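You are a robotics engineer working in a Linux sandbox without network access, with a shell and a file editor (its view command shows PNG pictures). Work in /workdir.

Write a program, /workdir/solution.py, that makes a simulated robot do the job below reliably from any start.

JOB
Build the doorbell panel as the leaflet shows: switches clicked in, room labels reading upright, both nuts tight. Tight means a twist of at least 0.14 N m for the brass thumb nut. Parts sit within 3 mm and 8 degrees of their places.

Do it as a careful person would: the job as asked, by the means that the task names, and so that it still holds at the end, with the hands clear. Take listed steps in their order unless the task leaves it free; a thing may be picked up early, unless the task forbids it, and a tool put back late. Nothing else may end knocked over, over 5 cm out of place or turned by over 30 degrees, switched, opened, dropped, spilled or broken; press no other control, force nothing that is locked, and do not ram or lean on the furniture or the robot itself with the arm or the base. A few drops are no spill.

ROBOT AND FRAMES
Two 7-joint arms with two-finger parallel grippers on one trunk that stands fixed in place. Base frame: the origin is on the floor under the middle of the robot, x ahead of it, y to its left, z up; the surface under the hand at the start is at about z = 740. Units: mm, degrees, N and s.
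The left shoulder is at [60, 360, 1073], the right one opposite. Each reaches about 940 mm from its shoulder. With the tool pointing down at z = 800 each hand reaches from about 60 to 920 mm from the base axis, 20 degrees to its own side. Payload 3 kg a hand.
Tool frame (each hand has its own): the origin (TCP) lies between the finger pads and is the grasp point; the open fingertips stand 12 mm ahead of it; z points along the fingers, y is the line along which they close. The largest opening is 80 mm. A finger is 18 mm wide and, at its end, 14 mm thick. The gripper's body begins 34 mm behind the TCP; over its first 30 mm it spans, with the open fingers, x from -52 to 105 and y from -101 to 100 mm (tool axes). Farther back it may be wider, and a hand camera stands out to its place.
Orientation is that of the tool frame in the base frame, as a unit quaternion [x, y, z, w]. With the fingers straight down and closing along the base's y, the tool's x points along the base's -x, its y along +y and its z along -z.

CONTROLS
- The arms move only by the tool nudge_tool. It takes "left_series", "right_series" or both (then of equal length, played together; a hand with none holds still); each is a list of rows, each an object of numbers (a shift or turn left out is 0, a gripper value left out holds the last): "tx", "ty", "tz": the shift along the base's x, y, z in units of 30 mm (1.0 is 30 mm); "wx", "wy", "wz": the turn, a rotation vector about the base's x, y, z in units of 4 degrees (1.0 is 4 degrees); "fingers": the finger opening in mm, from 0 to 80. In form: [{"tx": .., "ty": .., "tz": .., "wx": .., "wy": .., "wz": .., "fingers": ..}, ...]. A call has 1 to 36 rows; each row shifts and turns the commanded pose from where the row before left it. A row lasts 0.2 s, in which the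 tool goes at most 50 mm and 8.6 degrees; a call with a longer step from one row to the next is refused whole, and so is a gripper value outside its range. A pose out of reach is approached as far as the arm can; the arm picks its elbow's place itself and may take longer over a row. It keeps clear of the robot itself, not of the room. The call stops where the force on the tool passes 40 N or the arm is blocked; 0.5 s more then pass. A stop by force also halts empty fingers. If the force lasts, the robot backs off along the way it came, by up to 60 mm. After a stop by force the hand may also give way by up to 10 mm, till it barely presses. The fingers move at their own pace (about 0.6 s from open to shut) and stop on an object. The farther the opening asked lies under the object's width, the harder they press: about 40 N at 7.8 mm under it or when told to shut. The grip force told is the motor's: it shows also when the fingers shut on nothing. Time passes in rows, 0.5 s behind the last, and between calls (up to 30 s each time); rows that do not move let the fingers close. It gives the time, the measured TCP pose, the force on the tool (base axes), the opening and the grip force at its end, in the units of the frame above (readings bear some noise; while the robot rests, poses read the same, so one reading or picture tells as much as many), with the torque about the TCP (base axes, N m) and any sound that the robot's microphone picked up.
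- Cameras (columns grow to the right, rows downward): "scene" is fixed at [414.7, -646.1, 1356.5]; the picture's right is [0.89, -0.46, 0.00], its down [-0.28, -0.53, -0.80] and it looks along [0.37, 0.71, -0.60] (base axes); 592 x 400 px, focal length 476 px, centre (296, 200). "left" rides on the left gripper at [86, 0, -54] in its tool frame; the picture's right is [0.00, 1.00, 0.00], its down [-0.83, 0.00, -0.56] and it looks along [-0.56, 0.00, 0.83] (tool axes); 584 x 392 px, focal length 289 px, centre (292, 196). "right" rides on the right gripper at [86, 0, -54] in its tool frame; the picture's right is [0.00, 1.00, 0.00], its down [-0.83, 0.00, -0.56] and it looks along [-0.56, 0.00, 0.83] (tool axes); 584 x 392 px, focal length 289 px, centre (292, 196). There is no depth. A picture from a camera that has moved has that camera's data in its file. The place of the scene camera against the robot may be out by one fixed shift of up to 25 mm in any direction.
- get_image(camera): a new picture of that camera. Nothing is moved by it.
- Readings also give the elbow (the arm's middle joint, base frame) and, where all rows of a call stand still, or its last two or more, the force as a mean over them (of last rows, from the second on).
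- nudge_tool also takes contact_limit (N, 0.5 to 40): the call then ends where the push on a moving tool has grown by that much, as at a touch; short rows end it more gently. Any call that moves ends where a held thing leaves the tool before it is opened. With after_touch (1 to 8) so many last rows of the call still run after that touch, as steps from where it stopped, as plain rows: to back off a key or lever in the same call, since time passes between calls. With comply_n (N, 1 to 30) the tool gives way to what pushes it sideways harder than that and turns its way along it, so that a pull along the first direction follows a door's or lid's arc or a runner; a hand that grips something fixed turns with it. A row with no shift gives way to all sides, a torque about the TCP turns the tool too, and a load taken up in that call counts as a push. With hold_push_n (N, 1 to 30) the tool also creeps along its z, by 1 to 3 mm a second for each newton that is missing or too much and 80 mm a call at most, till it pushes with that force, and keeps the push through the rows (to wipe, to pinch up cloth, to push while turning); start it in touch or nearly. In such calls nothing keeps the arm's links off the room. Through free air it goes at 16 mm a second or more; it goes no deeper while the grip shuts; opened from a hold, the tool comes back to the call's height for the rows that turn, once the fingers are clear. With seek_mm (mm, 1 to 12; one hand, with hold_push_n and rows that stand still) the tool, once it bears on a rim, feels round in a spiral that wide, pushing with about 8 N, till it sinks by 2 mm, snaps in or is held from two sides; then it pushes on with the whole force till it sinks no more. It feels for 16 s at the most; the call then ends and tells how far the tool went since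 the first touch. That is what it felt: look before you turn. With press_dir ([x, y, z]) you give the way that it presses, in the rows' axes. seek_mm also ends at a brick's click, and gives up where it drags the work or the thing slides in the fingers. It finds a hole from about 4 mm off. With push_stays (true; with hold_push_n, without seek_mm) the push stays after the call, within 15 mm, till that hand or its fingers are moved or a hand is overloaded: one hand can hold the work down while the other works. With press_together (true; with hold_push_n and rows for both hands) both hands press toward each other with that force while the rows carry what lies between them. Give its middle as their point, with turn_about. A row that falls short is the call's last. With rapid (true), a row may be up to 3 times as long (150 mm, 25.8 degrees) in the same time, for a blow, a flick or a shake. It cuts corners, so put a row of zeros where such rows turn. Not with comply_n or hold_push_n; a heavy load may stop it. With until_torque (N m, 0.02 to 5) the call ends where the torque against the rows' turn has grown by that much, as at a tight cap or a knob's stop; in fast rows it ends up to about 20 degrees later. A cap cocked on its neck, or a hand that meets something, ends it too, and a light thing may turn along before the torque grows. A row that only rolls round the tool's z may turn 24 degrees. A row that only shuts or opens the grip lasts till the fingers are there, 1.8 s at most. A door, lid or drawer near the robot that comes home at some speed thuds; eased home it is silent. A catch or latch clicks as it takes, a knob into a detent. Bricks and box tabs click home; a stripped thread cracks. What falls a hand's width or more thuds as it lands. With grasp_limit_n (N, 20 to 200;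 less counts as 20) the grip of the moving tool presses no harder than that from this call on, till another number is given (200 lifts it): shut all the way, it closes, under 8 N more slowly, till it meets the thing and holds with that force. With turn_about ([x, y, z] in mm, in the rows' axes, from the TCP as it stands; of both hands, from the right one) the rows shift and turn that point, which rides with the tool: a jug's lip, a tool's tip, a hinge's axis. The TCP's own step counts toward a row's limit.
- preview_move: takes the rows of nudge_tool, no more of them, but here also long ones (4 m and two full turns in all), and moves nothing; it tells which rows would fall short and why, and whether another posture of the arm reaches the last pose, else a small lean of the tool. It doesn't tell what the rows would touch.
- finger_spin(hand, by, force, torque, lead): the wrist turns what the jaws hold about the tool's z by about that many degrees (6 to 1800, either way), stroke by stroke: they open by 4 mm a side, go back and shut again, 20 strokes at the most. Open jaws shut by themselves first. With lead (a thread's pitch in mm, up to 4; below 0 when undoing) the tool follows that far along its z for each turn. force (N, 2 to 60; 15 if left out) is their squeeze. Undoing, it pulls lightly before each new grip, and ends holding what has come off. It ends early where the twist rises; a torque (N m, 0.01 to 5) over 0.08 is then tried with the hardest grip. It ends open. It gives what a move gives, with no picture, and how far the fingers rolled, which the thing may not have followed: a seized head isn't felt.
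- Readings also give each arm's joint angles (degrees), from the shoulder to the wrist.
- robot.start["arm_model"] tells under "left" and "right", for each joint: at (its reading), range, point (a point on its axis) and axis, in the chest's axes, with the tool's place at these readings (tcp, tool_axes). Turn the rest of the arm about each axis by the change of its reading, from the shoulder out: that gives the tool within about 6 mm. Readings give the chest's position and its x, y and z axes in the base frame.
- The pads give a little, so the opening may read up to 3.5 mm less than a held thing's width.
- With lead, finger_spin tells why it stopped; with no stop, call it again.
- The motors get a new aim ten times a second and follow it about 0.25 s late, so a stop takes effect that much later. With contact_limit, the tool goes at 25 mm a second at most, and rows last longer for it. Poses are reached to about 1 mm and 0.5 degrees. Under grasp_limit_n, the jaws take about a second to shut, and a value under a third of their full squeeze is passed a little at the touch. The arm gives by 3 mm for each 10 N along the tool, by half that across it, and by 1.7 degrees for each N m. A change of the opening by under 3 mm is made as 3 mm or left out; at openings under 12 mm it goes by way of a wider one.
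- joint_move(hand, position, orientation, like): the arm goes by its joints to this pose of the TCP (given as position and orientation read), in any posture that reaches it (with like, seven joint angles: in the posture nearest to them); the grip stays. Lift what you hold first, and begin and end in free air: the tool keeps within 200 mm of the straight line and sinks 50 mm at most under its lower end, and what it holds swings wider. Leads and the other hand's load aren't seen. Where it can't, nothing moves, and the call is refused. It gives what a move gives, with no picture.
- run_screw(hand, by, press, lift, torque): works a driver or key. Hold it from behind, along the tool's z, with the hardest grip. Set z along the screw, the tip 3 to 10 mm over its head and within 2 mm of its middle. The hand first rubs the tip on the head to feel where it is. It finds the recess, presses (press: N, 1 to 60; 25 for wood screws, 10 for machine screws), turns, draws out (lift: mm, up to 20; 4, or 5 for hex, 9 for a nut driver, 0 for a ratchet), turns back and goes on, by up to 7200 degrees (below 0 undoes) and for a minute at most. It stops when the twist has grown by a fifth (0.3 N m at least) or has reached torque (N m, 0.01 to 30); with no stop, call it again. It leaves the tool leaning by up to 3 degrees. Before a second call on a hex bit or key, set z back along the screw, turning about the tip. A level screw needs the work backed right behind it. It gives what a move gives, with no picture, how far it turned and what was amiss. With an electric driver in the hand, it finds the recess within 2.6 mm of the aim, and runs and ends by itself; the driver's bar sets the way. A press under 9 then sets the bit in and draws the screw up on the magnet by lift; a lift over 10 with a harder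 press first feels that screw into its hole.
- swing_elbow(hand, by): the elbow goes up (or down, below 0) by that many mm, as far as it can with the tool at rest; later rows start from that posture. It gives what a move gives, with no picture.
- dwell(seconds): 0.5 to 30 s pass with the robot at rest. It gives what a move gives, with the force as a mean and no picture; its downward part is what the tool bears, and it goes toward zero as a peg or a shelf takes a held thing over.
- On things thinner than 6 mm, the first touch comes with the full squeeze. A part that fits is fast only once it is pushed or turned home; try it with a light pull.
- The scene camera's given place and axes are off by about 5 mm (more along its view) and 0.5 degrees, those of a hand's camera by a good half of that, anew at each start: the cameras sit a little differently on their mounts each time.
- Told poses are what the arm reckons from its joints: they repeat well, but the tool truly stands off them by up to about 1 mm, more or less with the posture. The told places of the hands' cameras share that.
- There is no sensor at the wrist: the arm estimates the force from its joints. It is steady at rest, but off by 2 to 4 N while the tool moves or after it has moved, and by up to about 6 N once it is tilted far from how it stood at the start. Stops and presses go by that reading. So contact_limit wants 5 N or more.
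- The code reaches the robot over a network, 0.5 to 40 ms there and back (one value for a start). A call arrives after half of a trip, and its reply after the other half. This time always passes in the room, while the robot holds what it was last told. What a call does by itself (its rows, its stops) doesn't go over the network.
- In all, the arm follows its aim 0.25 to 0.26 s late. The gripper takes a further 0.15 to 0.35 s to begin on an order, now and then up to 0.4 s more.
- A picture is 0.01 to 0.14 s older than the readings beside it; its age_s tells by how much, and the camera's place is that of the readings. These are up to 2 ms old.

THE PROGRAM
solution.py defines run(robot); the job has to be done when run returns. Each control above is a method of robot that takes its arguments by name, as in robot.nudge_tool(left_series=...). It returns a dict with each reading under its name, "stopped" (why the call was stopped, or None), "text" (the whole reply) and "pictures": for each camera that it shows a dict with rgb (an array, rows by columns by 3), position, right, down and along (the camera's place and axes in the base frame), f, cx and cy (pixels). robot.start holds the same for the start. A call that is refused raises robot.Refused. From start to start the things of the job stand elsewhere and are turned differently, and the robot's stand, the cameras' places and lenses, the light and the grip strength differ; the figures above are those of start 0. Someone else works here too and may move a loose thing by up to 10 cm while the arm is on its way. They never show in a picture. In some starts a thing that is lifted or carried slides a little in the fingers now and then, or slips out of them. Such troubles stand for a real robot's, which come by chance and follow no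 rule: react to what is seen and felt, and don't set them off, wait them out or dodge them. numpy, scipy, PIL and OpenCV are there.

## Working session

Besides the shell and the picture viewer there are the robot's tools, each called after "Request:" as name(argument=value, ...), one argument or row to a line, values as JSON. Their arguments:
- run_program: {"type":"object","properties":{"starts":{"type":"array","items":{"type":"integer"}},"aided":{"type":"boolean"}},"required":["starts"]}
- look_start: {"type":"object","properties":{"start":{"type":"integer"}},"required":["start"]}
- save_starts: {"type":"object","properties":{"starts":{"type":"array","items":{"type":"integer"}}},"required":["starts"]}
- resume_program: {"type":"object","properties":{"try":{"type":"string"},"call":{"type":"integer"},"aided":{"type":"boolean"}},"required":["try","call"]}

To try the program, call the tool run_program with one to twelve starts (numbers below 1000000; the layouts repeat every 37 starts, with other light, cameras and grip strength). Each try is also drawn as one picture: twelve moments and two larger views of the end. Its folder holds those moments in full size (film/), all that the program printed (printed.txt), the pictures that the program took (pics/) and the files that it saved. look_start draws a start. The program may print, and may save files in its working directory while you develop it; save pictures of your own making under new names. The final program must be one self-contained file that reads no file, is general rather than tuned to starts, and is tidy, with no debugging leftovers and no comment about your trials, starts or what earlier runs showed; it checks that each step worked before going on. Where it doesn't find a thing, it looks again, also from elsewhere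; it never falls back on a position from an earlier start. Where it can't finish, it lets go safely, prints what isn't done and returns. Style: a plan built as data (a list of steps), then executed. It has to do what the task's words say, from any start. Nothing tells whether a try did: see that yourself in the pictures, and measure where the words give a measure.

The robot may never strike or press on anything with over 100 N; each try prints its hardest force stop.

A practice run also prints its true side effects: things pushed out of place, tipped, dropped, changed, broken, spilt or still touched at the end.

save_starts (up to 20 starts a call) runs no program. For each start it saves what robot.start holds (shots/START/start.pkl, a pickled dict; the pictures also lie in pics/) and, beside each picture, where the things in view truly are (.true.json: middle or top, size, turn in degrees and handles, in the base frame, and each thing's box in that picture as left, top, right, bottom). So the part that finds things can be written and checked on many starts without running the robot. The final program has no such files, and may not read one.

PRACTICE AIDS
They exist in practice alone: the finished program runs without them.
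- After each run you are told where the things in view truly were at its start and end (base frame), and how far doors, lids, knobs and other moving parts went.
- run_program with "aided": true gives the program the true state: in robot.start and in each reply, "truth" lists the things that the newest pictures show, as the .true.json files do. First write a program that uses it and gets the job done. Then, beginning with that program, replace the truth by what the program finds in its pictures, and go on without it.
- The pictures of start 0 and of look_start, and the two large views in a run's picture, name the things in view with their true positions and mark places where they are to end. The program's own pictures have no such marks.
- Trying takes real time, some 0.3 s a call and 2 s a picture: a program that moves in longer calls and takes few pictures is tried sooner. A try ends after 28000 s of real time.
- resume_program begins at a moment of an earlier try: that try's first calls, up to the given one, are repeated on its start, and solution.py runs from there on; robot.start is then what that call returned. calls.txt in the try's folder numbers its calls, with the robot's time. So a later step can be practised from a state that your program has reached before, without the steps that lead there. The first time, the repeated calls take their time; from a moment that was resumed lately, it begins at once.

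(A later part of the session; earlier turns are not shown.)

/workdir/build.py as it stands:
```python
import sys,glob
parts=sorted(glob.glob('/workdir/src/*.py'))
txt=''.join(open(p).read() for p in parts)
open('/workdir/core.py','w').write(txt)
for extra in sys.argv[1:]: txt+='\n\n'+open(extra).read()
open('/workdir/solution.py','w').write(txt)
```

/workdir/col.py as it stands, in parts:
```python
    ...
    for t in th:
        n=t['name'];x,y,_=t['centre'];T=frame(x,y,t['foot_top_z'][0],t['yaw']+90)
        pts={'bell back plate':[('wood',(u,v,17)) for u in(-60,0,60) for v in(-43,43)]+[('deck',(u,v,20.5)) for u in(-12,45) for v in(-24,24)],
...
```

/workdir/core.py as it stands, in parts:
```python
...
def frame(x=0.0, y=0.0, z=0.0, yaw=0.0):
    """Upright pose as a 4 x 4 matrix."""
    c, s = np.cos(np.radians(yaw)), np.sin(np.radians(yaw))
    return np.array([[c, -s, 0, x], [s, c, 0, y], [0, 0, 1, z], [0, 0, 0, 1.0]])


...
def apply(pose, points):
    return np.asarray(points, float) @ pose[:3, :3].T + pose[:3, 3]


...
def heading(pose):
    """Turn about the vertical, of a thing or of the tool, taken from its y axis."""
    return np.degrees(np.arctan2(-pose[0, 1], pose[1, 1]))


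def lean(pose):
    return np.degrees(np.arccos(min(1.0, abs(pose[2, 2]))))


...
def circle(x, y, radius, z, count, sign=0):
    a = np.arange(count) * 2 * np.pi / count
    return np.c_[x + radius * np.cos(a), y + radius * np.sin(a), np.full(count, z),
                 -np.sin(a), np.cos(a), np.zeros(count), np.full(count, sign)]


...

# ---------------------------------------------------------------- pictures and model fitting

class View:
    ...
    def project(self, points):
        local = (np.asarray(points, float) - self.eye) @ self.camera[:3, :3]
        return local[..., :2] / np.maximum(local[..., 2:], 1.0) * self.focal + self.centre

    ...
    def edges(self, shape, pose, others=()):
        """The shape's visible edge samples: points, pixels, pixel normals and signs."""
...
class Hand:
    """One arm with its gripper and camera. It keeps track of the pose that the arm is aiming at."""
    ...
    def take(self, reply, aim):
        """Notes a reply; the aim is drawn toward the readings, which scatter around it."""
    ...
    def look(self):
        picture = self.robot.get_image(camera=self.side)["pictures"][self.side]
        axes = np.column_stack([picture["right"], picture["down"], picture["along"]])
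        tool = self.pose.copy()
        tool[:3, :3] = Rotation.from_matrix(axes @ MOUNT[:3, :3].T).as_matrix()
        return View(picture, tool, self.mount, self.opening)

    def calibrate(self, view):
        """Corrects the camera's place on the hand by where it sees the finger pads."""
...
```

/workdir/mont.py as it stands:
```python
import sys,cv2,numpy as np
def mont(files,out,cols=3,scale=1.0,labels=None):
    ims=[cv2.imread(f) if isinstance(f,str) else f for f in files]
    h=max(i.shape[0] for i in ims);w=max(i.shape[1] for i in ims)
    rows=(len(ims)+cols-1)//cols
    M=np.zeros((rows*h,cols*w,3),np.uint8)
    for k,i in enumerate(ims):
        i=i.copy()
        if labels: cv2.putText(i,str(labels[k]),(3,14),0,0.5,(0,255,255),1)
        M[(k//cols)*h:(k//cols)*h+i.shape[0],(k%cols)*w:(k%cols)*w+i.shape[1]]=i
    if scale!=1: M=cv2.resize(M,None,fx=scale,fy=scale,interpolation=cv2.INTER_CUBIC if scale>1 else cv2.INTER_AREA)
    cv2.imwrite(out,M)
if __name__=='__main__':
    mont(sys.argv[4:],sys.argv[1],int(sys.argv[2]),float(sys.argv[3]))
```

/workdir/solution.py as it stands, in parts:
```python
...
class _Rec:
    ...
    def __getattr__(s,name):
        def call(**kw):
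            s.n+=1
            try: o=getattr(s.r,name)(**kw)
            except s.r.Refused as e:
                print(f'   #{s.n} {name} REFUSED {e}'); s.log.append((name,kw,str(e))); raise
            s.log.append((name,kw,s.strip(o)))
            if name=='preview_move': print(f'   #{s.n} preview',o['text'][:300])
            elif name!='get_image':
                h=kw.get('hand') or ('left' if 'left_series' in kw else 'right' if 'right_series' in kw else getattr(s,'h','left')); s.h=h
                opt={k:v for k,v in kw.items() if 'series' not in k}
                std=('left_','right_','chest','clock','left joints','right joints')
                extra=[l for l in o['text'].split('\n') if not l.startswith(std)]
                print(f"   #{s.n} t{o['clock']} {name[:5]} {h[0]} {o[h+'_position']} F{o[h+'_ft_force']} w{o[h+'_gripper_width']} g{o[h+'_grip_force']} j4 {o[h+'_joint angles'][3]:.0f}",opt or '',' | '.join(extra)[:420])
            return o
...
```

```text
   #20 t14.5 nudge l [816.8, 110.3, 783.1] F[1.2, -0.2, -1.1] w60.1 g0.0 j4 41  
   #22 t15.7 nudge l [816.4, 110.5, 840.0] F[1.0, -1.8, 0.0] w60.1 g0.0 j4 46  
   #23 t18.1 nudge l [684.8, -136.5, 849.3] F[2.2, -0.5, -0.7] w60.1 g0.0 j4 45  
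   #25 t22.1 nudge l [478.4, 400.5, 980.8] F[1.3, -1.5, -0.5] w80.0 g0.1 j4 149  
   #26 t24.3 nudge r [595.9, -169.0, 1010.2] F[-0.3, -1.5, 0.0] w80.0 g0.0 j4 118  
   #28 t25.7 nudge r [679.9, -199.7, 930.5] F[-1.0, 0.1, -0.8] w80.0 g0.1 j4 106  
   #30 t27.7 nudge r [771.0, -313.1, 814.9] F[-0.3, -1.7, 1.6] w60.1 g0.0 j4 86  
   #32 t28.7 nudge r [771.4, -312.9, 783.1] F[0.1, -0.7, -1.2] w60.1 g0.2 j4 85  
   #34 t29.7 nudge r [770.6, -312.5, 840.1] F[-0.7, 0.6, -0.6] w60.1 g0.1 j4 86  
   #35 t30.9 nudge r [704.5, -333.0, 816.2] F[-1.5, -1.4, 1.5] w60.1 g0.1 j4 105  
   #37 t31.7 nudge r [704.7, -332.8, 783.9] F[0.2, 0.5, 1.1] w60.1 g0.0 j4 104  
   #39 t32.8 nudge r [703.7, -332.9, 839.4] F[-0.9, 0.9, -0.6] w60.1 g0.0 j4 106  
   #40 t33.9 nudge r [637.2, -353.1, 815.6] F[1.0, -0.6, 0.8] w60.1 g0.1 j4 121  
   #42 t34.7 nudge r [637.2, -352.9, 783.1] F[-0.7, 0.4, 1.0] w60.1 g0.1 j4 120  
   #44 t35.8 nudge r [636.6, -353.1, 839.3] F[0.4, 0.2, -1.2] w60.1 g0.1 j4 122  
   #45 t37.3 nudge r [729.3, -415.6, 815.4] F[-0.3, 1.2, 1.8] w80.0 g0.1 j4 98  
   #47 t38.2 nudge r [728.8, -414.8, 783.6] F[0.3, -0.4, -0.3] w80.0 g0.0 j4 97  
   #49 t39.2 nudge r [728.8, -415.1, 840.0] F[-0.2, 0.4, -1.0] w80.0 g0.1 j4 99  
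   #50 t41.3 nudge r [760.3, -137.3, 849.6] F[-1.1, -1.3, 0.9] w80.0 g0.0 j4 78  
   #52 t44.4 nudge r [480.8, -399.6, 978.9] F[0.0, 0.6, -0.4] w80.0 g0.1 j4 149

start 31: the program ran to its end; ended at 44 s after 52 calls; force stops 0; side effects: none; picture: runs/013_start31/film.png
truly, at the start (base frame, mm): bell back plate middle [737.0, -102.0, 768.0], turned 89.0 degrees; bell button middle [732.0, 146.0, 753.0], turned -149.0 degrees; red room label middle [746.0, -305.0, 756.0], turned -58.0 degrees; bell button middle [745.0, 70.0, 753.0], turned 90.0 degrees; yellow room label middle [687.0, -342.0, 756.0], turned -58.0 degrees; bell button middle [745.0, 12.0, 753.0], turned 90.0 degrees; blue room label middle [806.0, -268.0, 756.0], turned -58.0 degrees; bell cover middle [792.0, -378.0, 756.0], turned -58.0 degrees; bell switch middle [734.0, 201.0, 750.0], turned -77.0 degrees; bell switch middle [670.0, 70.0, 754.0], turned -90.0 degrees; bell switch middle [670.0, 12.0, 754.0], turned -90.0 degrees; brass thumb nut middle [820.0, 110.0, 752.0], turned 90.0 degrees; brass thumb nut middle [820.0, 30.0, 752.0], turned 90.0 degrees; teal cover tray middle [773.0, -347.0, 746.0], turned -58.0 degrees; teal switch tray middle [745.0, 70.0, 746.0], turned -90.0 degrees
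truly, at the end (base frame, mm): bell back plate middle [737.0, -102.0, 768.0], turned 89.0 degrees; red room label middle [746.0, -305.0, 756.0], turned -58.0 degrees; bell button middle [745.0, 70.0, 753.0], turned 90.0 degrees; yellow room label middle [687.0, -342.0, 756.0], turned -58.0 degrees; bell button middle [745.0, 12.0, 753.0], turned 90.0 degrees; blue room label middle [806.0, -268.0, 756.0], turned -58.0 degrees; bell cover middle [792.0, -378.0, 756.0], turned -58.0 degrees; bell switch middle [670.0, 70.0, 754.0], turned -90.0 degrees; bell switch middle [670.0, 12.0, 754.0], turned -90.0 degrees; brass thumb nut middle [820.0, 110.0, 752.0], turned 90.0 degrees; brass thumb nut middle [820.0, 30.0, 752.0], turned 90.0 degrees; teal cover tray middle [773.0, -347.0, 746.0], turned -58.0 degrees
   #3 t2.3 nudge r [480.5, -399.5, 979.9] F[1.1, 0.5, -1.1] w80.0 g0.0 j4 149  
   #4 t3.4 nudge l [595.1, 169.9, 1009.9] F[-0.4, -0.1, 0.6] w80.0 g0.1 j4 119  
   #6 t4.8 nudge l [679.5, 200.1, 930.0] F[0.2, 0.2, 1.2] w80.0 g0.1 j4 106  
   #8 t6.4 nudge l [734.0, 200.6, 815.9] F[0.1, -0.8, 2.1] w60.1 g0.1 j4 92  
   #10 t7.3 nudge l [734.0, 200.8, 782.5] F[1.4, -1.2, -0.3] w60.1 g0.1 j4 91  
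   #12 t8.3 nudge l [733.2, 201.0, 839.3] F[1.3, -1.6, -0.5] w60.1 g0.0 j4 93  
   #13 t9.6 nudge l [732.3, 145.4, 815.1] F[0.1, 0.0, -0.2] w60.1 g0.1 j4 88  
   #15 t10.6 nudge l [732.3, 146.4, 782.7] F[-0.2, -1.0, -0.4] w60.1 g0.1 j4 87  
   #17 t11.6 nudge l [732.3, 146.6, 839.9] F[0.4, 0.2, -0.9] w60.1 g0.0 j4 89  
   #18 t13.1 nudge l [817.4, 110.2, 815.5] F[-0.9, -1.1, 0.9] w60.1 g0.2 j4 43  
   #20 t14.0 nudge l [816.6, 110.2, 782.3] F[-2.0, -0.6, 0.0] w60.1 g0.1 j4 41  
   #22 t15.1 nudge l [817.5, 110.2, 839.9] F[-0.5, 0.0, 0.4] w60.1 g0.0 j4 45  
   #23 t17.1 nudge l [712.8, -101.7, 849.4] F[0.2, -0.6, -0.1] w60.1 g0.1 j4 43  
   #25 t21.1 nudge l [479.0, 399.4, 980.2] F[0.7, -1.2, -0.7] w80.0 g0.0 j4 149  
   #26 t23.2 nudge r [594.4, -169.8, 1010.1] F[-0.8, -3.0, -0.8] w80.0 g0.1 j4 119  
   #28 t24.6 nudge r [679.6, -200.5, 930.5] F[-1.3, -0.6, -0.4] w80.0 g0.1 j4 106  
   #30 t26.4 nudge r [806.3, -268.4, 815.3] F[0.0, -1.0, 0.6] w60.1 g0.1 j4 71  
   #32 t27.4 nudge r [805.7, -267.7, 783.3] F[0.5, -0.5, -1.1] w60.1 g0.1 j4 70  
   #34 t28.4 nudge r [805.9, -268.2, 839.7] F[0.3, -0.5, -2.5] w60.1 g0.0 j4 72  
   #35 t29.7 nudge r [745.5, -304.5, 815.9] F[-1.4, -1.2, 0.5] w60.1 g0.1 j4 93  
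   #37 t30.6 nudge r [746.4, -304.9, 782.9] F[-0.1, -0.7, -1.7] w60.1 g0.1 j4 92  
   #39 t31.8 nudge r [745.5, -305.3, 839.9] F[0.1, 0.5, -1.4] w60.1 g0.1 j4 94  
   #40 t33.0 nudge r [687.0, -342.3, 814.4] F[-0.5, -0.7, -1.7] w60.1 g0.0 j4 109  
   #42 t34.0 nudge r [686.9, -341.6, 783.0] F[0.1, -0.4, -2.1] w60.1 g0.1 j4 108  
   #44 t35.0 nudge r [686.7, -341.9, 839.7] F[-0.2, 0.1, -0.6] w60.1 g0.0 j4 110  
   #45 t36.5 nudge r [792.5, -378.4, 815.7] F[-1.8, -0.8, -1.1] w80.0 g0.0 j4 79  
   #47 t37.5 nudge r [791.9, -377.5, 783.0] F[-0.6, -1.1, -1.8] w80.0 g0.1 j4 78  
   #49 t38.5 nudge r [792.3, -378.2, 839.4] F[1.5, -0.7, -1.6] w80.0 g0.0 j4 79  
   #50 t40.8 nudge r [737.1, -101.8, 849.3] F[0.2, -1.4, -1.8] w80.0 g0.1 j4 83  
   #52 t43.8 nudge r [479.7, -399.0, 979.5] F[0.6, -0.5, -1.4] w80.0 g0.1 j4 149

start 33: the program ran to its end; ended at 44 s after 52 calls; force stops 0; side effects: none; picture: runs/013_start33/film.png
truly, at the start (base frame, mm): bell back plate middle [756.0, -152.0, 768.0], turned -76.0 degrees; bell button middle [718.0, 216.0, 749.0], turned 155.0 degrees; red room label middle [747.0, -327.0, 756.0], turned -82.0 degrees; bell button middle [789.0, 70.0, 753.0], turned 90.0 degrees; yellow room label middle [677.0, -337.0, 756.0], turned -82.0 degrees; bell button middle [790.0, 12.0, 753.0], turned 90.0 degrees; blue room label middle [816.0, -317.0, 756.0], turned -82.0 degrees; bell cover middle [759.0, -412.0, 756.0], turned -82.0 degrees; bell switch middle [657.0, 225.0, 750.0], turned 69.0 degrees; bell switch middle [714.0, 70.0, 754.0], turned -90.0 degrees; bell switch middle [715.0, 12.0, 754.0], turned -90.0 degrees; brass thumb nut middle [864.0, 111.0, 752.0], turned 90.0 degrees; brass thumb nut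 middle [864.0, 31.0, 752.0], turned 90.0 degrees; teal switch tray middle [789.0, 70.0, 746.0], turned -90.0 degrees; teal cover tray middle [754.0, -377.0, 746.0], turned -82.0 degrees
truly, at the end (base frame, mm): bell back plate middle [756.0, -152.0, 768.0], turned -76.0 degrees; red room label middle [747.0, -327.0, 756.0], turned -82.0 degrees; bell button middle [789.0, 70.0, 753.0], turned 90.0 degrees; yellow room label middle [677.0, -337.0, 756.0], turned -82.0 degrees; bell button middle [790.0, 12.0, 753.0], turned 90.0 degrees; blue room label middle [816.0, -317.0, 756.0], turned -82.0 degrees; bell cover middle [759.0, -412.0, 756.0], turned -82.0 degrees; bell switch middle [715.0, 12.0, 754.0], turned -90.0 degrees; brass thumb nut middle [864.0, 111.0, 752.0], turned 90.0 degrees; brass thumb nut middle [864.0, 31.0, 752.0], turned 90.0 degrees; teal cover tray middle [754.0, -377.0, 746.0], turned -82.0 degrees
   #3 t1.7 nudge r [479.9, -400.4, 979.6] F[-0.3, -0.7, -1.9] w80.0 g0.1 j4 149  
   #4 t2.6 nudge l [594.9, 169.6, 1010.4] F[0.0, -0.5, -0.1] w80.0 g0.0 j4 119  
   #6 t4.0 nudge l [680.2, 200.6, 930.4] F[0.2, -1.0, 0.8] w80.0 g0.1 j4 106  
   #8 t5.4 nudge l [657.0, 224.7, 814.8] F[0.9, -1.0, -0.5] w60.0 g0.0 j4 113  
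   #10 t6.2 nudge l [657.4, 224.3, 783.1] F[-0.9, -1.3, 0.2] w60.0 g0.2 j4 112  
   #12 t7.2 nudge l [657.3, 225.0, 839.5] F[1.0, -0.3, -1.2] w60.0 g0.0 j4 113  
   #13 t8.7 nudge l [718.0, 216.6, 815.3] F[0.4, 0.6, 0.7] w60.0 g0.0 j4 97  
   #15 t9.4 nudge l [718.2, 216.3, 783.6] F[0.3, -1.2, 0.8] w60.0 g0.1 j4 96  
   #17 t10.4 nudge l [717.7, 216.4, 839.9] F[0.0, -0.7, -0.7] w60.0 g0.0 j4 98  
   #18 t12.3 nudge l [819.1, 110.9, 814.9] F[0.4, -0.4, 0.0] w60.0 g0.1 j4 42  
   #20 t13.4 nudge l [818.9, 111.3, 783.1] F[1.0, -0.6, 0.4] w60.0 g0.1 j4 39  
   #22 t14.4 nudge l [819.0, 111.1, 839.2] F[0.8, -0.1, -1.3] w60.0 g0.0 j4 44  
   #23 t16.8 nudge l [675.0, -151.7, 849.7] F[1.8, 0.0, 0.1] w60.0 g0.1 j4 43  
   #25 t21.0 nudge l [480.2, 401.1, 978.8] F[0.6, -1.4, -0.6] w80.0 g0.2 j4 149  
   #26 t23.1 nudge r [594.8, -169.1, 1010.1] F[1.2, -0.1, 1.4] w80.0 g0.0 j4 119  
   #28 t24.5 nudge r [680.1, -199.9, 930.0] F[0.7, 0.1, -0.8] w80.0 g0.1 j4 106  
   #30 t26.6 nudge r [816.6, -317.8, 815.6] F[2.7, 1.0, -0.1] w60.0 g0.0 j4 69  
   #32 t27.6 nudge r [816.5, -316.9, 783.4] F[1.3, -1.2, -2.9] w60.0 g0.1 j4 68  
   #34 t28.6 nudge r [816.2, -316.7, 839.9] F[1.4, -0.8, -1.8] w60.0 g0.0 j4 70  
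   #35 t29.8 nudge r [747.2, -326.9, 815.5] F[0.9, -1.2, -2.0] w60.0 g0.0 j4 93  
   #37 t30.8 nudge r [747.7, -326.8, 783.2] F[2.5, 0.0, 0.2] w60.0 g0.0 j4 92  
   #39 t31.8 nudge r [747.6, -326.7, 839.8] F[0.7, -0.9, 0.1] w60.0 g0.0 j4 94  
   #40 t33.1 nudge r [677.1, -337.0, 816.1] F[1.7, 0.2, -0.5] w60.0 g0.1 j4 112  
   #42 t33.9 nudge r [677.2, -336.7, 783.5] F[1.8, -1.2, 0.9] w60.0 g0.2 j4 111  
   #44 t34.9 nudge r [677.2, -337.0, 840.6] F[1.3, -0.2, -0.6] w60.0 g0.0 j4 112  
   #45 t36.5 nudge r [759.4, -411.8, 815.2] F[2.3, -0.2, -0.9] w80.0 g0.0 j4 90  
   #47 t37.5 nudge r [758.9, -411.7, 782.9] F[2.4, -0.5, -0.3] w80.0 g0.0 j4 88  
   #49 t38.5 nudge r [759.2, -412.2, 840.3] F[3.5, -0.1, -1.4] w80.0 g0.2 j4 90  
   #50 t40.7 nudge r [755.9, -151.6, 849.1] F[2.6, -2.2, -1.2] w80.0 g0.1 j4 82  
   #52 t43.7 nudge r [479.5, -400.2, 978.6] F[1.4, -0.2, -1.3] w80.0 g0.0 j4 149

start 34: the program ran to its end; ended at 51 s after 52 calls; force stops 0; side effects: none; picture: runs/013_start34/film.png
truly, at the start (base frame, mm): bell back plate middle [807.0, 86.0, 768.0], turned -94.0 degrees; bell button middle [756.0, 389.0, 749.0], turned 112.0 degrees; red room label middle [714.0, -147.0, 756.0], turned -73.0 degrees; bell button middle [745.0, 270.0, 753.0], turned 90.0 degrees; yellow room label middle [647.0, -168.0, 756.0], turned -73.0 degrees; bell button middle [745.0, 212.0, 753.0], turned 90.0 degrees; blue room label middle [781.0, -126.0, 756.0], turned -73.0 degrees; bell cover middle [740.0, -229.0, 756.0], turned -73.0 degrees; bell switch middle [831.0, 422.0, 750.0], turned 117.0 degrees; bell switch middle [670.0, 270.0, 754.0], turned -90.0 degrees; bell switch middle [670.0, 212.0, 754.0], turned -90.0 degrees; brass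 thumb nut middle [820.0, 310.0, 752.0], turned 90.0 degrees; brass thumb nut middle [820.0, 230.0, 752.0], turned 90.0 degrees; teal cover tray middle [729.0, -195.0, 746.0], turned -73.0 degrees
truly, at the end (base frame, mm): bell back plate middle [807.0, 86.0, 768.0], turned -94.0 degrees; bell button middle [756.0, 389.0, 749.0], turned 112.0 degrees; red room label middle [714.0, -147.0, 756.0], turned -73.0 degrees; bell button middle [745.0, 270.0, 753.0], turned 90.0 degrees; yellow room label middle [647.0, -168.0, 756.0], turned -73.0 degrees; bell button middle [745.0, 212.0, 753.0], turned 90.0 degrees; blue room label middle [781.0, -126.0, 756.0], turned -73.0 degrees; bell cover middle [740.0, -229.0, 756.0], turned -73.0 degrees; bell switch middle [831.0, 422.0, 750.0], turned 117.0 degrees; bell switch middle [670.0, 270.0, 754.0], turned -90.0 degrees; bell switch middle [670.0, 212.0, 754.0], turned -90.0 degrees; brass thumb nut middle [820.0, 310.0, 752.0], turned 90.0 degrees; brass thumb nut middle [820.0, 230.0, 752.0], turned 90.0 degrees; teal switch tray middle [745.0, 270.0, 746.0], turned -90.0 degrees; teal cover tray middle [729.0, -195.0, 746.0], turned -73.0 degrees
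   #3 t2.9 nudge r [479.7, -399.6, 979.9] F[0.3, -0.1, -0.6] w80.0 g0.1 j4 149  
   #4 t7.8 nudge l [594.8, 170.4, 1010.9] F[-0.8, 0.7, -0.8] w80.0 g0.1 j4 119  
   #6 t9.1 nudge l [680.6, 199.8, 930.4] F[-0.5, 0.1, -0.5] w80.0 g0.0 j4 105  
   #8 t12.4 nudge l [831.2, 421.7, 814.7] F[-0.9, 0.1, -0.9] w60.0 g0.1 j4 61  
   #10 t13.4 nudge l [831.6, 421.5, 782.8] F[-0.1, 0.3, -1.5] w60.0 g0.1 j4 59  
   #12 t14.3 nudge l [831.5, 422.3, 840.3] F[0.3, 0.5, -2.7] w60.0 g0.1 j4 61  
   #13 t15.9 nudge l [756.5, 388.1, 815.6] F[-0.6, 0.5, 0.1] w60.0 g0.1 j4 90  
   #15 t16.8 nudge l [756.1, 388.5, 783.5] F[-0.8, -0.3, -1.8] w60.0 g0.1 j4 88  
   #17 t17.8 nudge l [756.5, 388.6, 839.9] F[-0.8, -0.3, -1.5] w60.0 g0.3 j4 90  
   #18 t19.2 nudge l [820.6, 309.7, 814.9] F[-0.6, -0.7, 0.1] w60.0 g0.1 j4 66  
   #20 t20.1 nudge l [820.0, 309.5, 783.1] F[0.3, 1.0, 0.0] w60.0 g0.2 j4 64  
   #22 t21.1 nudge l [820.4, 309.2, 839.9] F[0.2, 0.2, -0.2] w60.0 g0.0 j4 67  
   #23 t23.0 nudge l [759.8, 86.5, 850.2] F[-0.4, 1.5, -0.7] w60.0 g0.1 j4 71  
   #25 t26.2 nudge l [479.7, 399.2, 979.9] F[1.0, 1.4, -0.9] w80.0 g0.1 j4 149  
   #26 t28.4 nudge r [594.4, -170.1, 1010.4] F[1.3, -0.1, 0.2] w80.0 g0.1 j4 119  
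   #28 t29.9 nudge r [679.9, -200.2, 929.8] F[1.1, -0.6, -1.1] w80.0 g0.1 j4 106  
   #30 t31.7 nudge r [781.5, -125.8, 816.1] F[0.2, 1.2, 0.0] w60.0 g0.0 j4 69  
   #32 t32.6 nudge r [781.0, -125.8, 783.2] F[-0.5, 0.4, -1.4] w60.0 g0.0 j4 68  
   #34 t33.6 nudge r [780.3, -126.2, 840.2] F[0.1, -0.2, 0.0] w60.0 g0.1 j4 70  
   #35 t34.9 nudge r [714.4, -146.9, 815.8] F[0.0, 0.8, -0.5] w60.0 g0.0 j4 94  
   #37 t35.7 nudge r [714.2, -146.6, 784.5] F[0.4, 0.6, -0.4] w60.0 g0.1 j4 92  
   #39 t36.7 nudge r [714.0, -147.2, 839.6] F[0.1, -0.2, -2.3] w60.0 g0.1 j4 94  
   #40 t38.1 nudge r [647.5, -168.2, 814.7] F[0.7, 0.5, 0.1] w60.0 g0.1 j4 112  
   #42 t38.9 nudge r [647.0, -167.8, 783.0] F[-0.1, 0.9, 0.6] w60.0 g0.0 j4 111  
   #44 t39.9 nudge r [647.0, -167.6, 839.7] F[1.0, -0.9, -1.6] w60.0 g0.1 j4 112  
   #45 t41.4 nudge r [740.2, -229.9, 815.4] F[0.4, -0.4, 0.6] w80.0 g0.1 j4 92  
   #47 t42.3 nudge r [739.9, -229.1, 783.5] F[1.1, -1.5, -0.4] w80.0 g0.0 j4 91  
   #49 t43.5 nudge r [739.7, -229.5, 840.2] F[0.1, 0.3, -0.8] w80.0 g0.1 j4 92  
   #50 t46.8 nudge r [723.7, 85.7, 849.4] F[-0.1, 0.1, 0.2] w80.0 g0.1 j4 43  
   #52 t51.4 nudge r [481.4, -399.7, 979.6] F[-0.5, -0.7, -0.8] w80.0 g0.0 j4 148

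start 12: the program ran to its end; ended at 48 s after 52 calls; force stops 0; side effects: none; picture: runs/013_start12/film.png
truly, at the start (base frame, mm): bell back plate middle [715.0, 8.0, 768.0], turned 73.0 degrees; bell button middle [650.0, 380.0, 749.0], turned 141.0 degrees; red room label middle [747.0, -196.0, 756.0], turned -81.0 degrees; bell button middle [745.0, 220.0, 753.0], turned 90.0 degrees; yellow room label middle [678.0, -207.0, 756.0], turned -81.0 degrees; bell button middle [745.0, 162.0, 753.0], turned 90.0 degrees; blue room label middle [816.0, -184.0, 756.0], turned -81.0 degrees; bell cover middle [761.0, -281.0, 756.0], turned -81.0 degrees; bell switch middle [753.0, 371.0, 750.0], turned -72.0 degrees; bell switch middle [670.0, 220.0, 754.0], turned -90.0 degrees; bell switch middle [670.0, 162.0, 754.0], turned -90.0 degrees; brass thumb nut middle [820.0, 260.0, 752.0], turned 90.0 degrees; brass thumb nut middle [820.0, 180.0, 752.0], turned 90.0 degrees; teal cover tray middle [755.0, -245.0, 746.0], turned -81.0 degrees; teal switch tray middle [745.0, 220.0, 746.0], turned -90.0 degrees
truly, at the end (base frame, mm): bell back plate middle [715.0, 8.0, 768.0], turned 73.0 degrees; bell button middle [650.0, 380.0, 749.0], turned 141.0 degrees; red room label middle [747.0, -196.0, 756.0], turned -81.0 degrees; bell button middle [745.0, 220.0, 753.0], turned 90.0 degrees; yellow room label middle [678.0, -207.0, 756.0], turned -81.0 degrees; bell button middle [745.0, 162.0, 753.0], turned 90.0 degrees; blue room label middle [816.0, -184.0, 756.0], turned -81.0 degrees; bell cover middle [761.0, -281.0, 756.0], turned -81.0 degrees; bell switch middle [753.0, 371.0, 750.0], turned -72.0 degrees; bell switch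 middle [670.0, 220.0, 754.0], turned -90.0 degrees; bell switch middle [670.0, 162.0, 754.0], turned -90.0 degrees; brass thumb nut middle [820.0, 260.0, 752.0], turned 90.0 degrees; brass thumb nut middle [820.0, 180.0, 752.0], turned 90.0 degrees; teal cover tray middle [755.0, -245.0, 746.0], turned -81.0 degrees; teal switch tray middle [745.0, 220.0, 746.0], turned -90.0 degrees
   #3 t2.3 nudge r [479.1, -399.9, 979.8] F[0.6, 1.1, 2.2] w80.0 g0.1 j4 149  
   #4 t4.8 nudge l [595.0, 171.3, 1010.3] F[-1.5, 0.3, -0.1] w80.0 g0.1 j4 119  
   #6 t6.9 nudge l [679.7, 198.7, 930.4] F[-0.9, 1.0, -0.7] w80.0 g0.1 j4 106  
   #8 t9.1 nudge l [649.6, 379.8, 815.4] F[-0.6, 0.1, 1.7] w60.1 g0.1 j4 118  
   #10 t10.0 nudge l [649.9, 379.4, 783.4] F[0.4, 1.2, 1.3] w60.1 g0.1 j4 117  
   #12 t11.0 nudge l [649.1, 379.6, 839.6] F[-0.3, 1.1, 0.3] w60.1 g0.1 j4 119  
   #13 t12.5 nudge l [753.1, 370.5, 815.0] F[1.0, 0.4, 2.8] w60.1 g0.1 j4 92  
   #15 t14.1 nudge l [752.5, 371.0, 782.8] F[-0.5, 1.6, 0.0] w60.1 g0.1 j4 91  
   #17 t15.2 nudge l [752.6, 371.0, 839.3] F[0.0, 1.5, 0.5] w60.1 g0.1 j4 92  
   #18 t16.7 nudge l [820.2, 260.2, 814.9] F[0.3, 0.3, 1.4] w60.1 g0.0 j4 65  
   #20 t17.7 nudge l [819.8, 259.8, 782.2] F[0.3, -0.4, 1.1] w60.1 g0.0 j4 63  
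   #22 t18.8 nudge l [820.0, 260.1, 839.4] F[0.6, 1.5, -0.1] w60.1 g0.1 j4 66  
   #23 t21.7 nudge l [715.5, 8.5, 850.3] F[-0.3, 0.7, 0.4] w60.1 g0.1 j4 76  
   #25 t25.9 nudge l [480.6, 399.0, 980.8] F[-0.9, 1.5, 1.0] w80.0 g0.0 j4 149  
   #26 t28.0 nudge r [594.8, -170.6, 1009.9] F[1.9, -0.7, 1.8] w80.0 g0.1 j4 119  
   #28 t29.4 nudge r [680.1, -200.3, 930.2] F[0.6, 1.2, 1.7] w80.0 g0.0 j4 106  
   #30 t31.2 nudge r [815.9, -184.2, 815.8] F[0.9, 0.8, 2.4] w60.1 g0.0 j4 60  
   #32 t32.1 nudge r [815.7, -184.4, 782.6] F[0.8, -1.1, 1.6] w60.1 g0.0 j4 58  
   #34 t33.1 nudge r [816.2, -184.5, 838.9] F[1.0, 0.0, 2.1] w60.1 g0.1 j4 60  
   #35 t34.4 nudge r [747.3, -196.0, 815.8] F[0.9, 1.0, 2.8] w60.1 g0.0 j4 88  
   #37 t35.4 nudge r [747.1, -196.7, 783.3] F[1.4, -1.1, 1.5] w60.1 g0.1 j4 87  
   #39 t36.4 nudge r [747.1, -196.2, 840.4] F[1.2, 1.4, 1.8] w60.1 g0.1 j4 88  
   #40 t37.5 nudge r [678.3, -207.5, 815.9] F[1.5, 0.9, 1.3] w60.1 g0.1 j4 107  
   #42 t38.3 nudge r [678.9, -207.3, 783.7] F[0.1, -1.0, 3.8] w60.1 g0.1 j4 106  
   #44 t39.3 nudge r [677.8, -207.2, 839.6] F[0.8, 1.2, 2.0] w60.1 g0.0 j4 108  
   #45 t40.8 nudge r [761.5, -281.5, 815.3] F[1.0, 0.1, 3.5] w80.0 g0.0 j4 88  
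   #47 t41.8 nudge r [761.1, -281.2, 783.3] F[1.1, 0.9, 3.6] w80.0 g0.0 j4 87  
   #49 t42.7 nudge r [760.6, -281.3, 839.6] F[2.2, 1.6, 0.9] w80.0 g0.1 j4 89  
   #50 t45.1 nudge r [715.1, 7.1, 849.2] F[1.5, 1.6, 2.2] w80.0 g0.1 j4 72  
   #52 t48.5 nudge r [480.1, -399.6, 979.5] F[1.7, 2.0, 1.3] w80.0 g0.0 j4 149
```

```bash
cd /workdir && cat > devwrap.py <<'E'
import pickle as _pk, builtins as _bi
_tf=open('trace.txt','w')
def _p(*a): _bi.print(*a,file=_tf,flush=True)
def print(*a): _bi.print(*a); _p('PRINT',*a)
def _show(T): return '('+' '.join(f'{v:.2f}' for v in np.r_[T[:3,3],heading(T),lean(T)])+')'
def _fmt(v):
    if isinstance(v,np.ndarray): return _show(v) if v.shape==(4,4) else str(np.round(v,2).tolist()) if v.size<9 else '[..]'
    if isinstance(v,(float,np.floating)): return f'{v:.2f}'
    if isinstance(v,(tuple,list)): return '['+', '.join(map(_fmt,v[:8]))+']'
    for a in('name','side'):
        if hasattr(v,a): return getattr(v,a)+(_show(v.pose) if a=='name' and hasattr(v,'pose') else '')
    if hasattr(v,'kind') and hasattr(v,'pose'): return v.kind.name+_show(v.pose)
    if type(v).__name__=='Shape': return [k for k,s in globals().items() if s is v][:1][0] if any(s is v for s in globals().values()) else 'shape'
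    return str(v) if isinstance(v,(int,str,bool,np.bool_,type(None))) else type(v).__name__
def _trace(f,name,args=True):
    def g(*a,**k):
        if args is True: _p('>',name,*[_fmt(x) for x in a[1:]])
        try: r=f(*a,**k)
        except Exception as e: _p('<',name,'RAISED',repr(e)); raise
        if r is not None or args is not True: _p('<',name,_fmt(a[1]) if args=='one' else '',_fmt(r))
        return r
    return g
for _c in('Builder',):
    if _c in globals():
        for _n,_f in list(vars(globals()[_c]).items()):
            if callable(_f) and not _n.startswith('_'): setattr(globals()[_c],_n,_trace(_f,_n))
fit=_trace(fit,'   fit','one')
class _Rec:
    def __init__(s,robot):
        s.r=robot; s.start=robot.start; s.Refused=robot.Refused; s.log=[('start',{},s.strip(robot.start))]; s.n=0
    def strip(s,o):
        o=dict(o); o['pictures']={k:{a:(cv2.imencode('.png',b,[16,1])[1].tobytes() if a=='rgb' else b) for a,b in v.items()} for k,v in o.get('pictures',{}).items()}; return o
    def __getattr__(s,name):
        def call(**kw):
            s.n+=1
            try: o=getattr(s.r,name)(**kw)
            except s.r.Refused as e:
                _p(f'   #{s.n} {name} REFUSED {e}'); s.log.append((name,kw,str(e))); raise
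            s.log.append((name,kw,s.strip(o)))
            if name=='preview_move': _p(f'   #{s.n} preview',o['text'][:300])
            elif name=='get_image': _p(f'   #{s.n} look')
            else:
                h=kw.get('hand') or ('left' if 'left_series' in kw else 'right' if 'right_series' in kw else getattr(s,'h','left')); s.h=h
                opt={k:v for k,v in kw.items() if 'series' not in k and k!='hand'}
                std=('left_','right_','chest','clock','left joints','right joints')
                extra=[l.replace('; the commanded pose','|').split('|')[0] for l in o['text'].split('\n') if not l.startswith(std)]
                _p(f"   #{s.n} t{o['clock']} {name[:5]} {h[0]} {o[h+'_position']} F{o[h+'_ft_force']} w{o[h+'_gripper_width']} g{o[h+'_grip_force']}",opt or '',' | '.join(extra)[:300])
            return o
        return call
    def save(s): _pk.dump(s.log,open('log.pkl','wb'))
_run=run
def run(robot):
    r=_Rec(robot)
    try: _run(r)
    finally: r.save()
E
cat > ds.py <<'E'
"""views(run) -> list of (call no, side, View, truth list) from a run's log.pkl, with the cameras calibrated as in the program"""
import pickle,glob,cv2,numpy as np,re
from core import *
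from mont import mont
class Fake:
    def __init__(s,start): s.start=start
    def get_image(s,camera): return s.next
def dec(o):
    o=dict(o); o['pictures']={k:{a:(cv2.imdecode(np.frombuffer(b,np.uint8),1) if a=='rgb' else b) for a,b in v.items()} for k,v in o['pictures'].items()}; return o
def load(run): return pickle.load(open(glob.glob(f'/workdir/runs/{run}')[0]+'/log.pkl','rb'))
def views(run,only=None):
    log=load(run); rb=Fake(log[0][2]); H={s:Hand(rb,s) for s in('left','right')}; done=set(); out=[]
    for i,(n,kw,o) in enumerate(log[1:],1):
        if isinstance(o,str) or n=='preview_move': continue
        if n!='get_image':
            for h in H.values(): h.take(o,None)
            continue
        s=kw['camera']
        if s=='scene' or (only is not None and s in done and i not in only): continue
        rb.next=dec(o); v=H[s].look()
        if s not in done:
            if H[s].calibrate(v): done.add(s)
            v=H[s].look()
        if only is None or i in only: out.append((i,s,v,o.get('truth')))
    return out
def tpose(t): return frame(t['centre'][0],t['centre'][1],t['foot_top_z'][0],t['yaw']+90)
def bright(v): return np.clip((v.rgb[:,:,::-1]/255.)**.7*255,0,255).astype(np.uint8).copy()
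def overlay(v,shape,pose,half=70,scale=4,others=()):
    _,px,_,_=v.edges(shape,pose,others); c=v.project(apply(pose,[0,0,10]))
    M=np.array([[scale,0,(half-c[0])*scale],[0,scale,(half-c[1])*scale]])
    im=cv2.warpAffine(bright(v),M,(2*half*scale,2*half*scale),flags=cv2.INTER_CUBIC)
    for p in px@M[:,:2].T+M[:,2]: cv2.circle(im,tuple(int(round(a*16)) for a in p),20,(255,0,255),-1,cv2.LINE_AA,4)
    return im
E
cat > lk.py <<'E'
# lk.py RUN cols scale callnumbers...  -> v/a.png
import sys
from ds import *
log=load(sys.argv[1]); ims=[]
for n in sys.argv[4:]:
    o=dec(log[int(n)][2]); ims.append(np.clip((list(o['pictures'].values())[0]['rgb'][:,:,::-1]/255.)**.7*255,0,255).astype(np.uint8).copy())
mont(ims,'v/a.png',int(sys.argv[2]),float(sys.argv[3]),sys.argv[4:])
E
python3 build.py; python3 lk.py 013_start22 3 1.0 5 7 9 11 14 16 19 21 24 27 31 33; du -sh runs; df -h . | tail -1
```

```text
377M	runs
/dev/vda        252G  1.9G   80G   3% /
```

View /workdir/v/a.png

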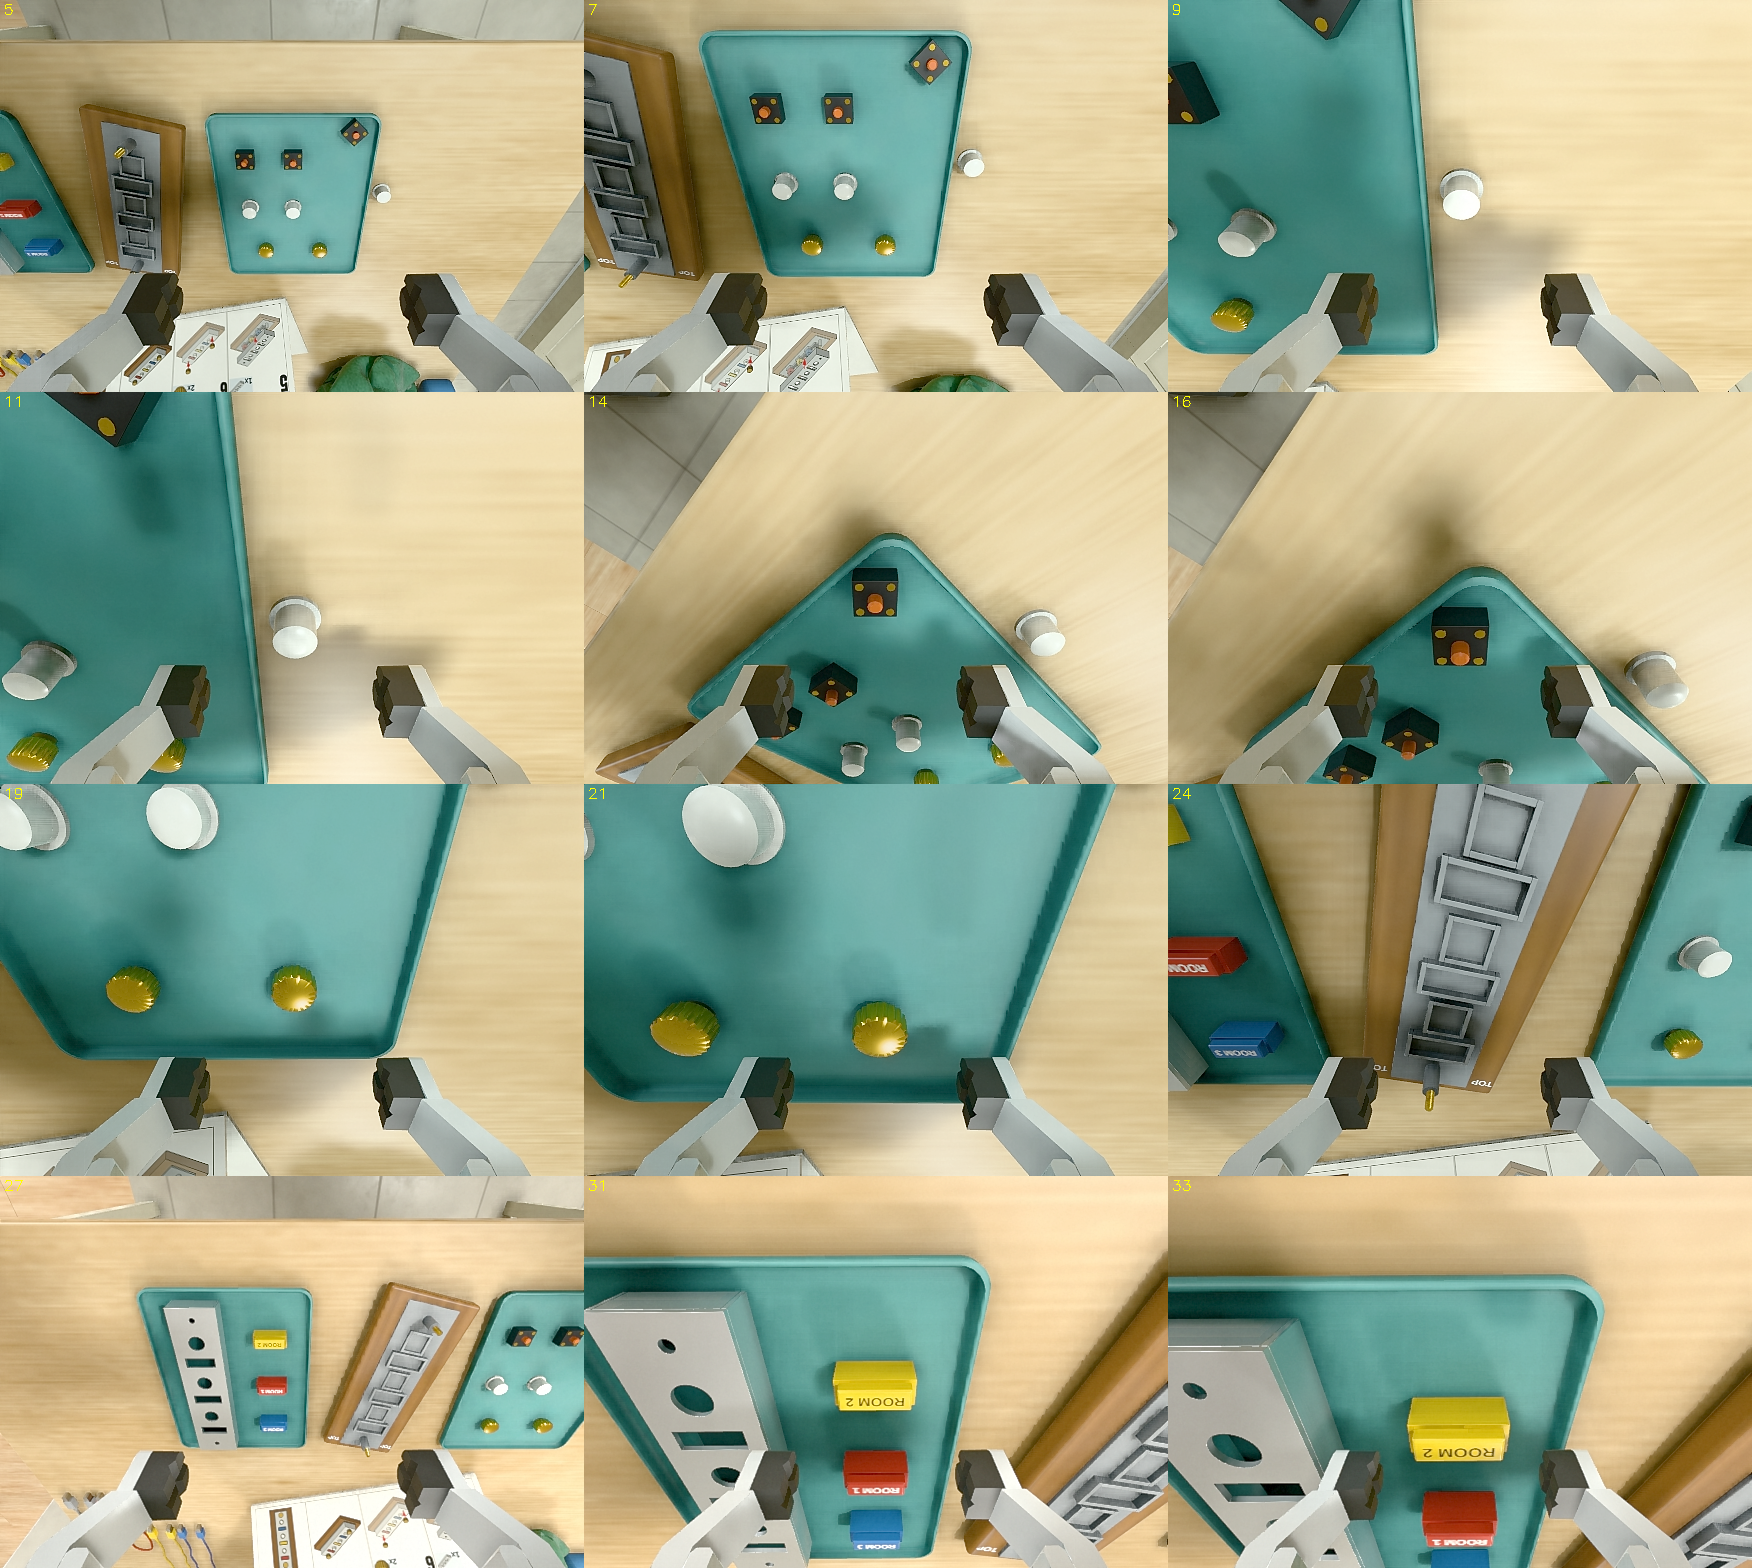

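```bash
cd /workdir && cat > t2.py <<'E'
from ds import *
def colours(rgb):
    red,green,blue=cv2.split(cv2.GaussianBlur(rgb.astype(np.float32),(0,0),0.7)+4)
    r,b,v=np.log(red/green),np.log(blue/green),np.maximum(np.maximum(red,green),blue)
    return dict(
      table=(r>0.0)&(r<0.33)&(b<-0.13)&(b>-0.8)&(v>70),
      teal=(r<-0.35)&(np.abs(b)<0.25),
      brown=(r>=0.31)&(r<0.6)&(b<-0.4)&(v<190),
      grey=(np.abs(r)<0.22)&(b>-0.16+0.3*r)&(b<0.2)&(v>75),
      dark=(v<62)&(r>-0.45),
      gold=(b<-0.9)&(r<0.31),
      orange=(r>0.55)&(r<1.25)&(b<-0.35)&(v>60),
      red=(r>0.95)&(b>-1.0),
      blue=(b>0.3)&(r<-0.3))
COL=dict(table=(150,190,220),teal=(130,130,0),brown=(20,70,120),grey=(255,255,255),dark=(90,0,90),gold=(0,220,255),orange=(0,130,255),red=(0,0,255),blue=(255,0,0))
def paint(rgb):
    im=np.zeros_like(rgb)
    for k,m in colours(rgb).items(): im[m]=COL[k]
    return im
if __name__=='__main__':
    ims=[];lab=[]
    for s in (3,5,9,13,17,25,27,31,33,34):
        for i,side,v,t in views(f'013_start{s}',(5,27)): ims.append(paint(v.rgb)[:300]);lab.append(f'{s} {i}')
    mont(ims,'v/a.png',4,0.85,lab)
E
python3 t2.py
```

```text
(no output)
```

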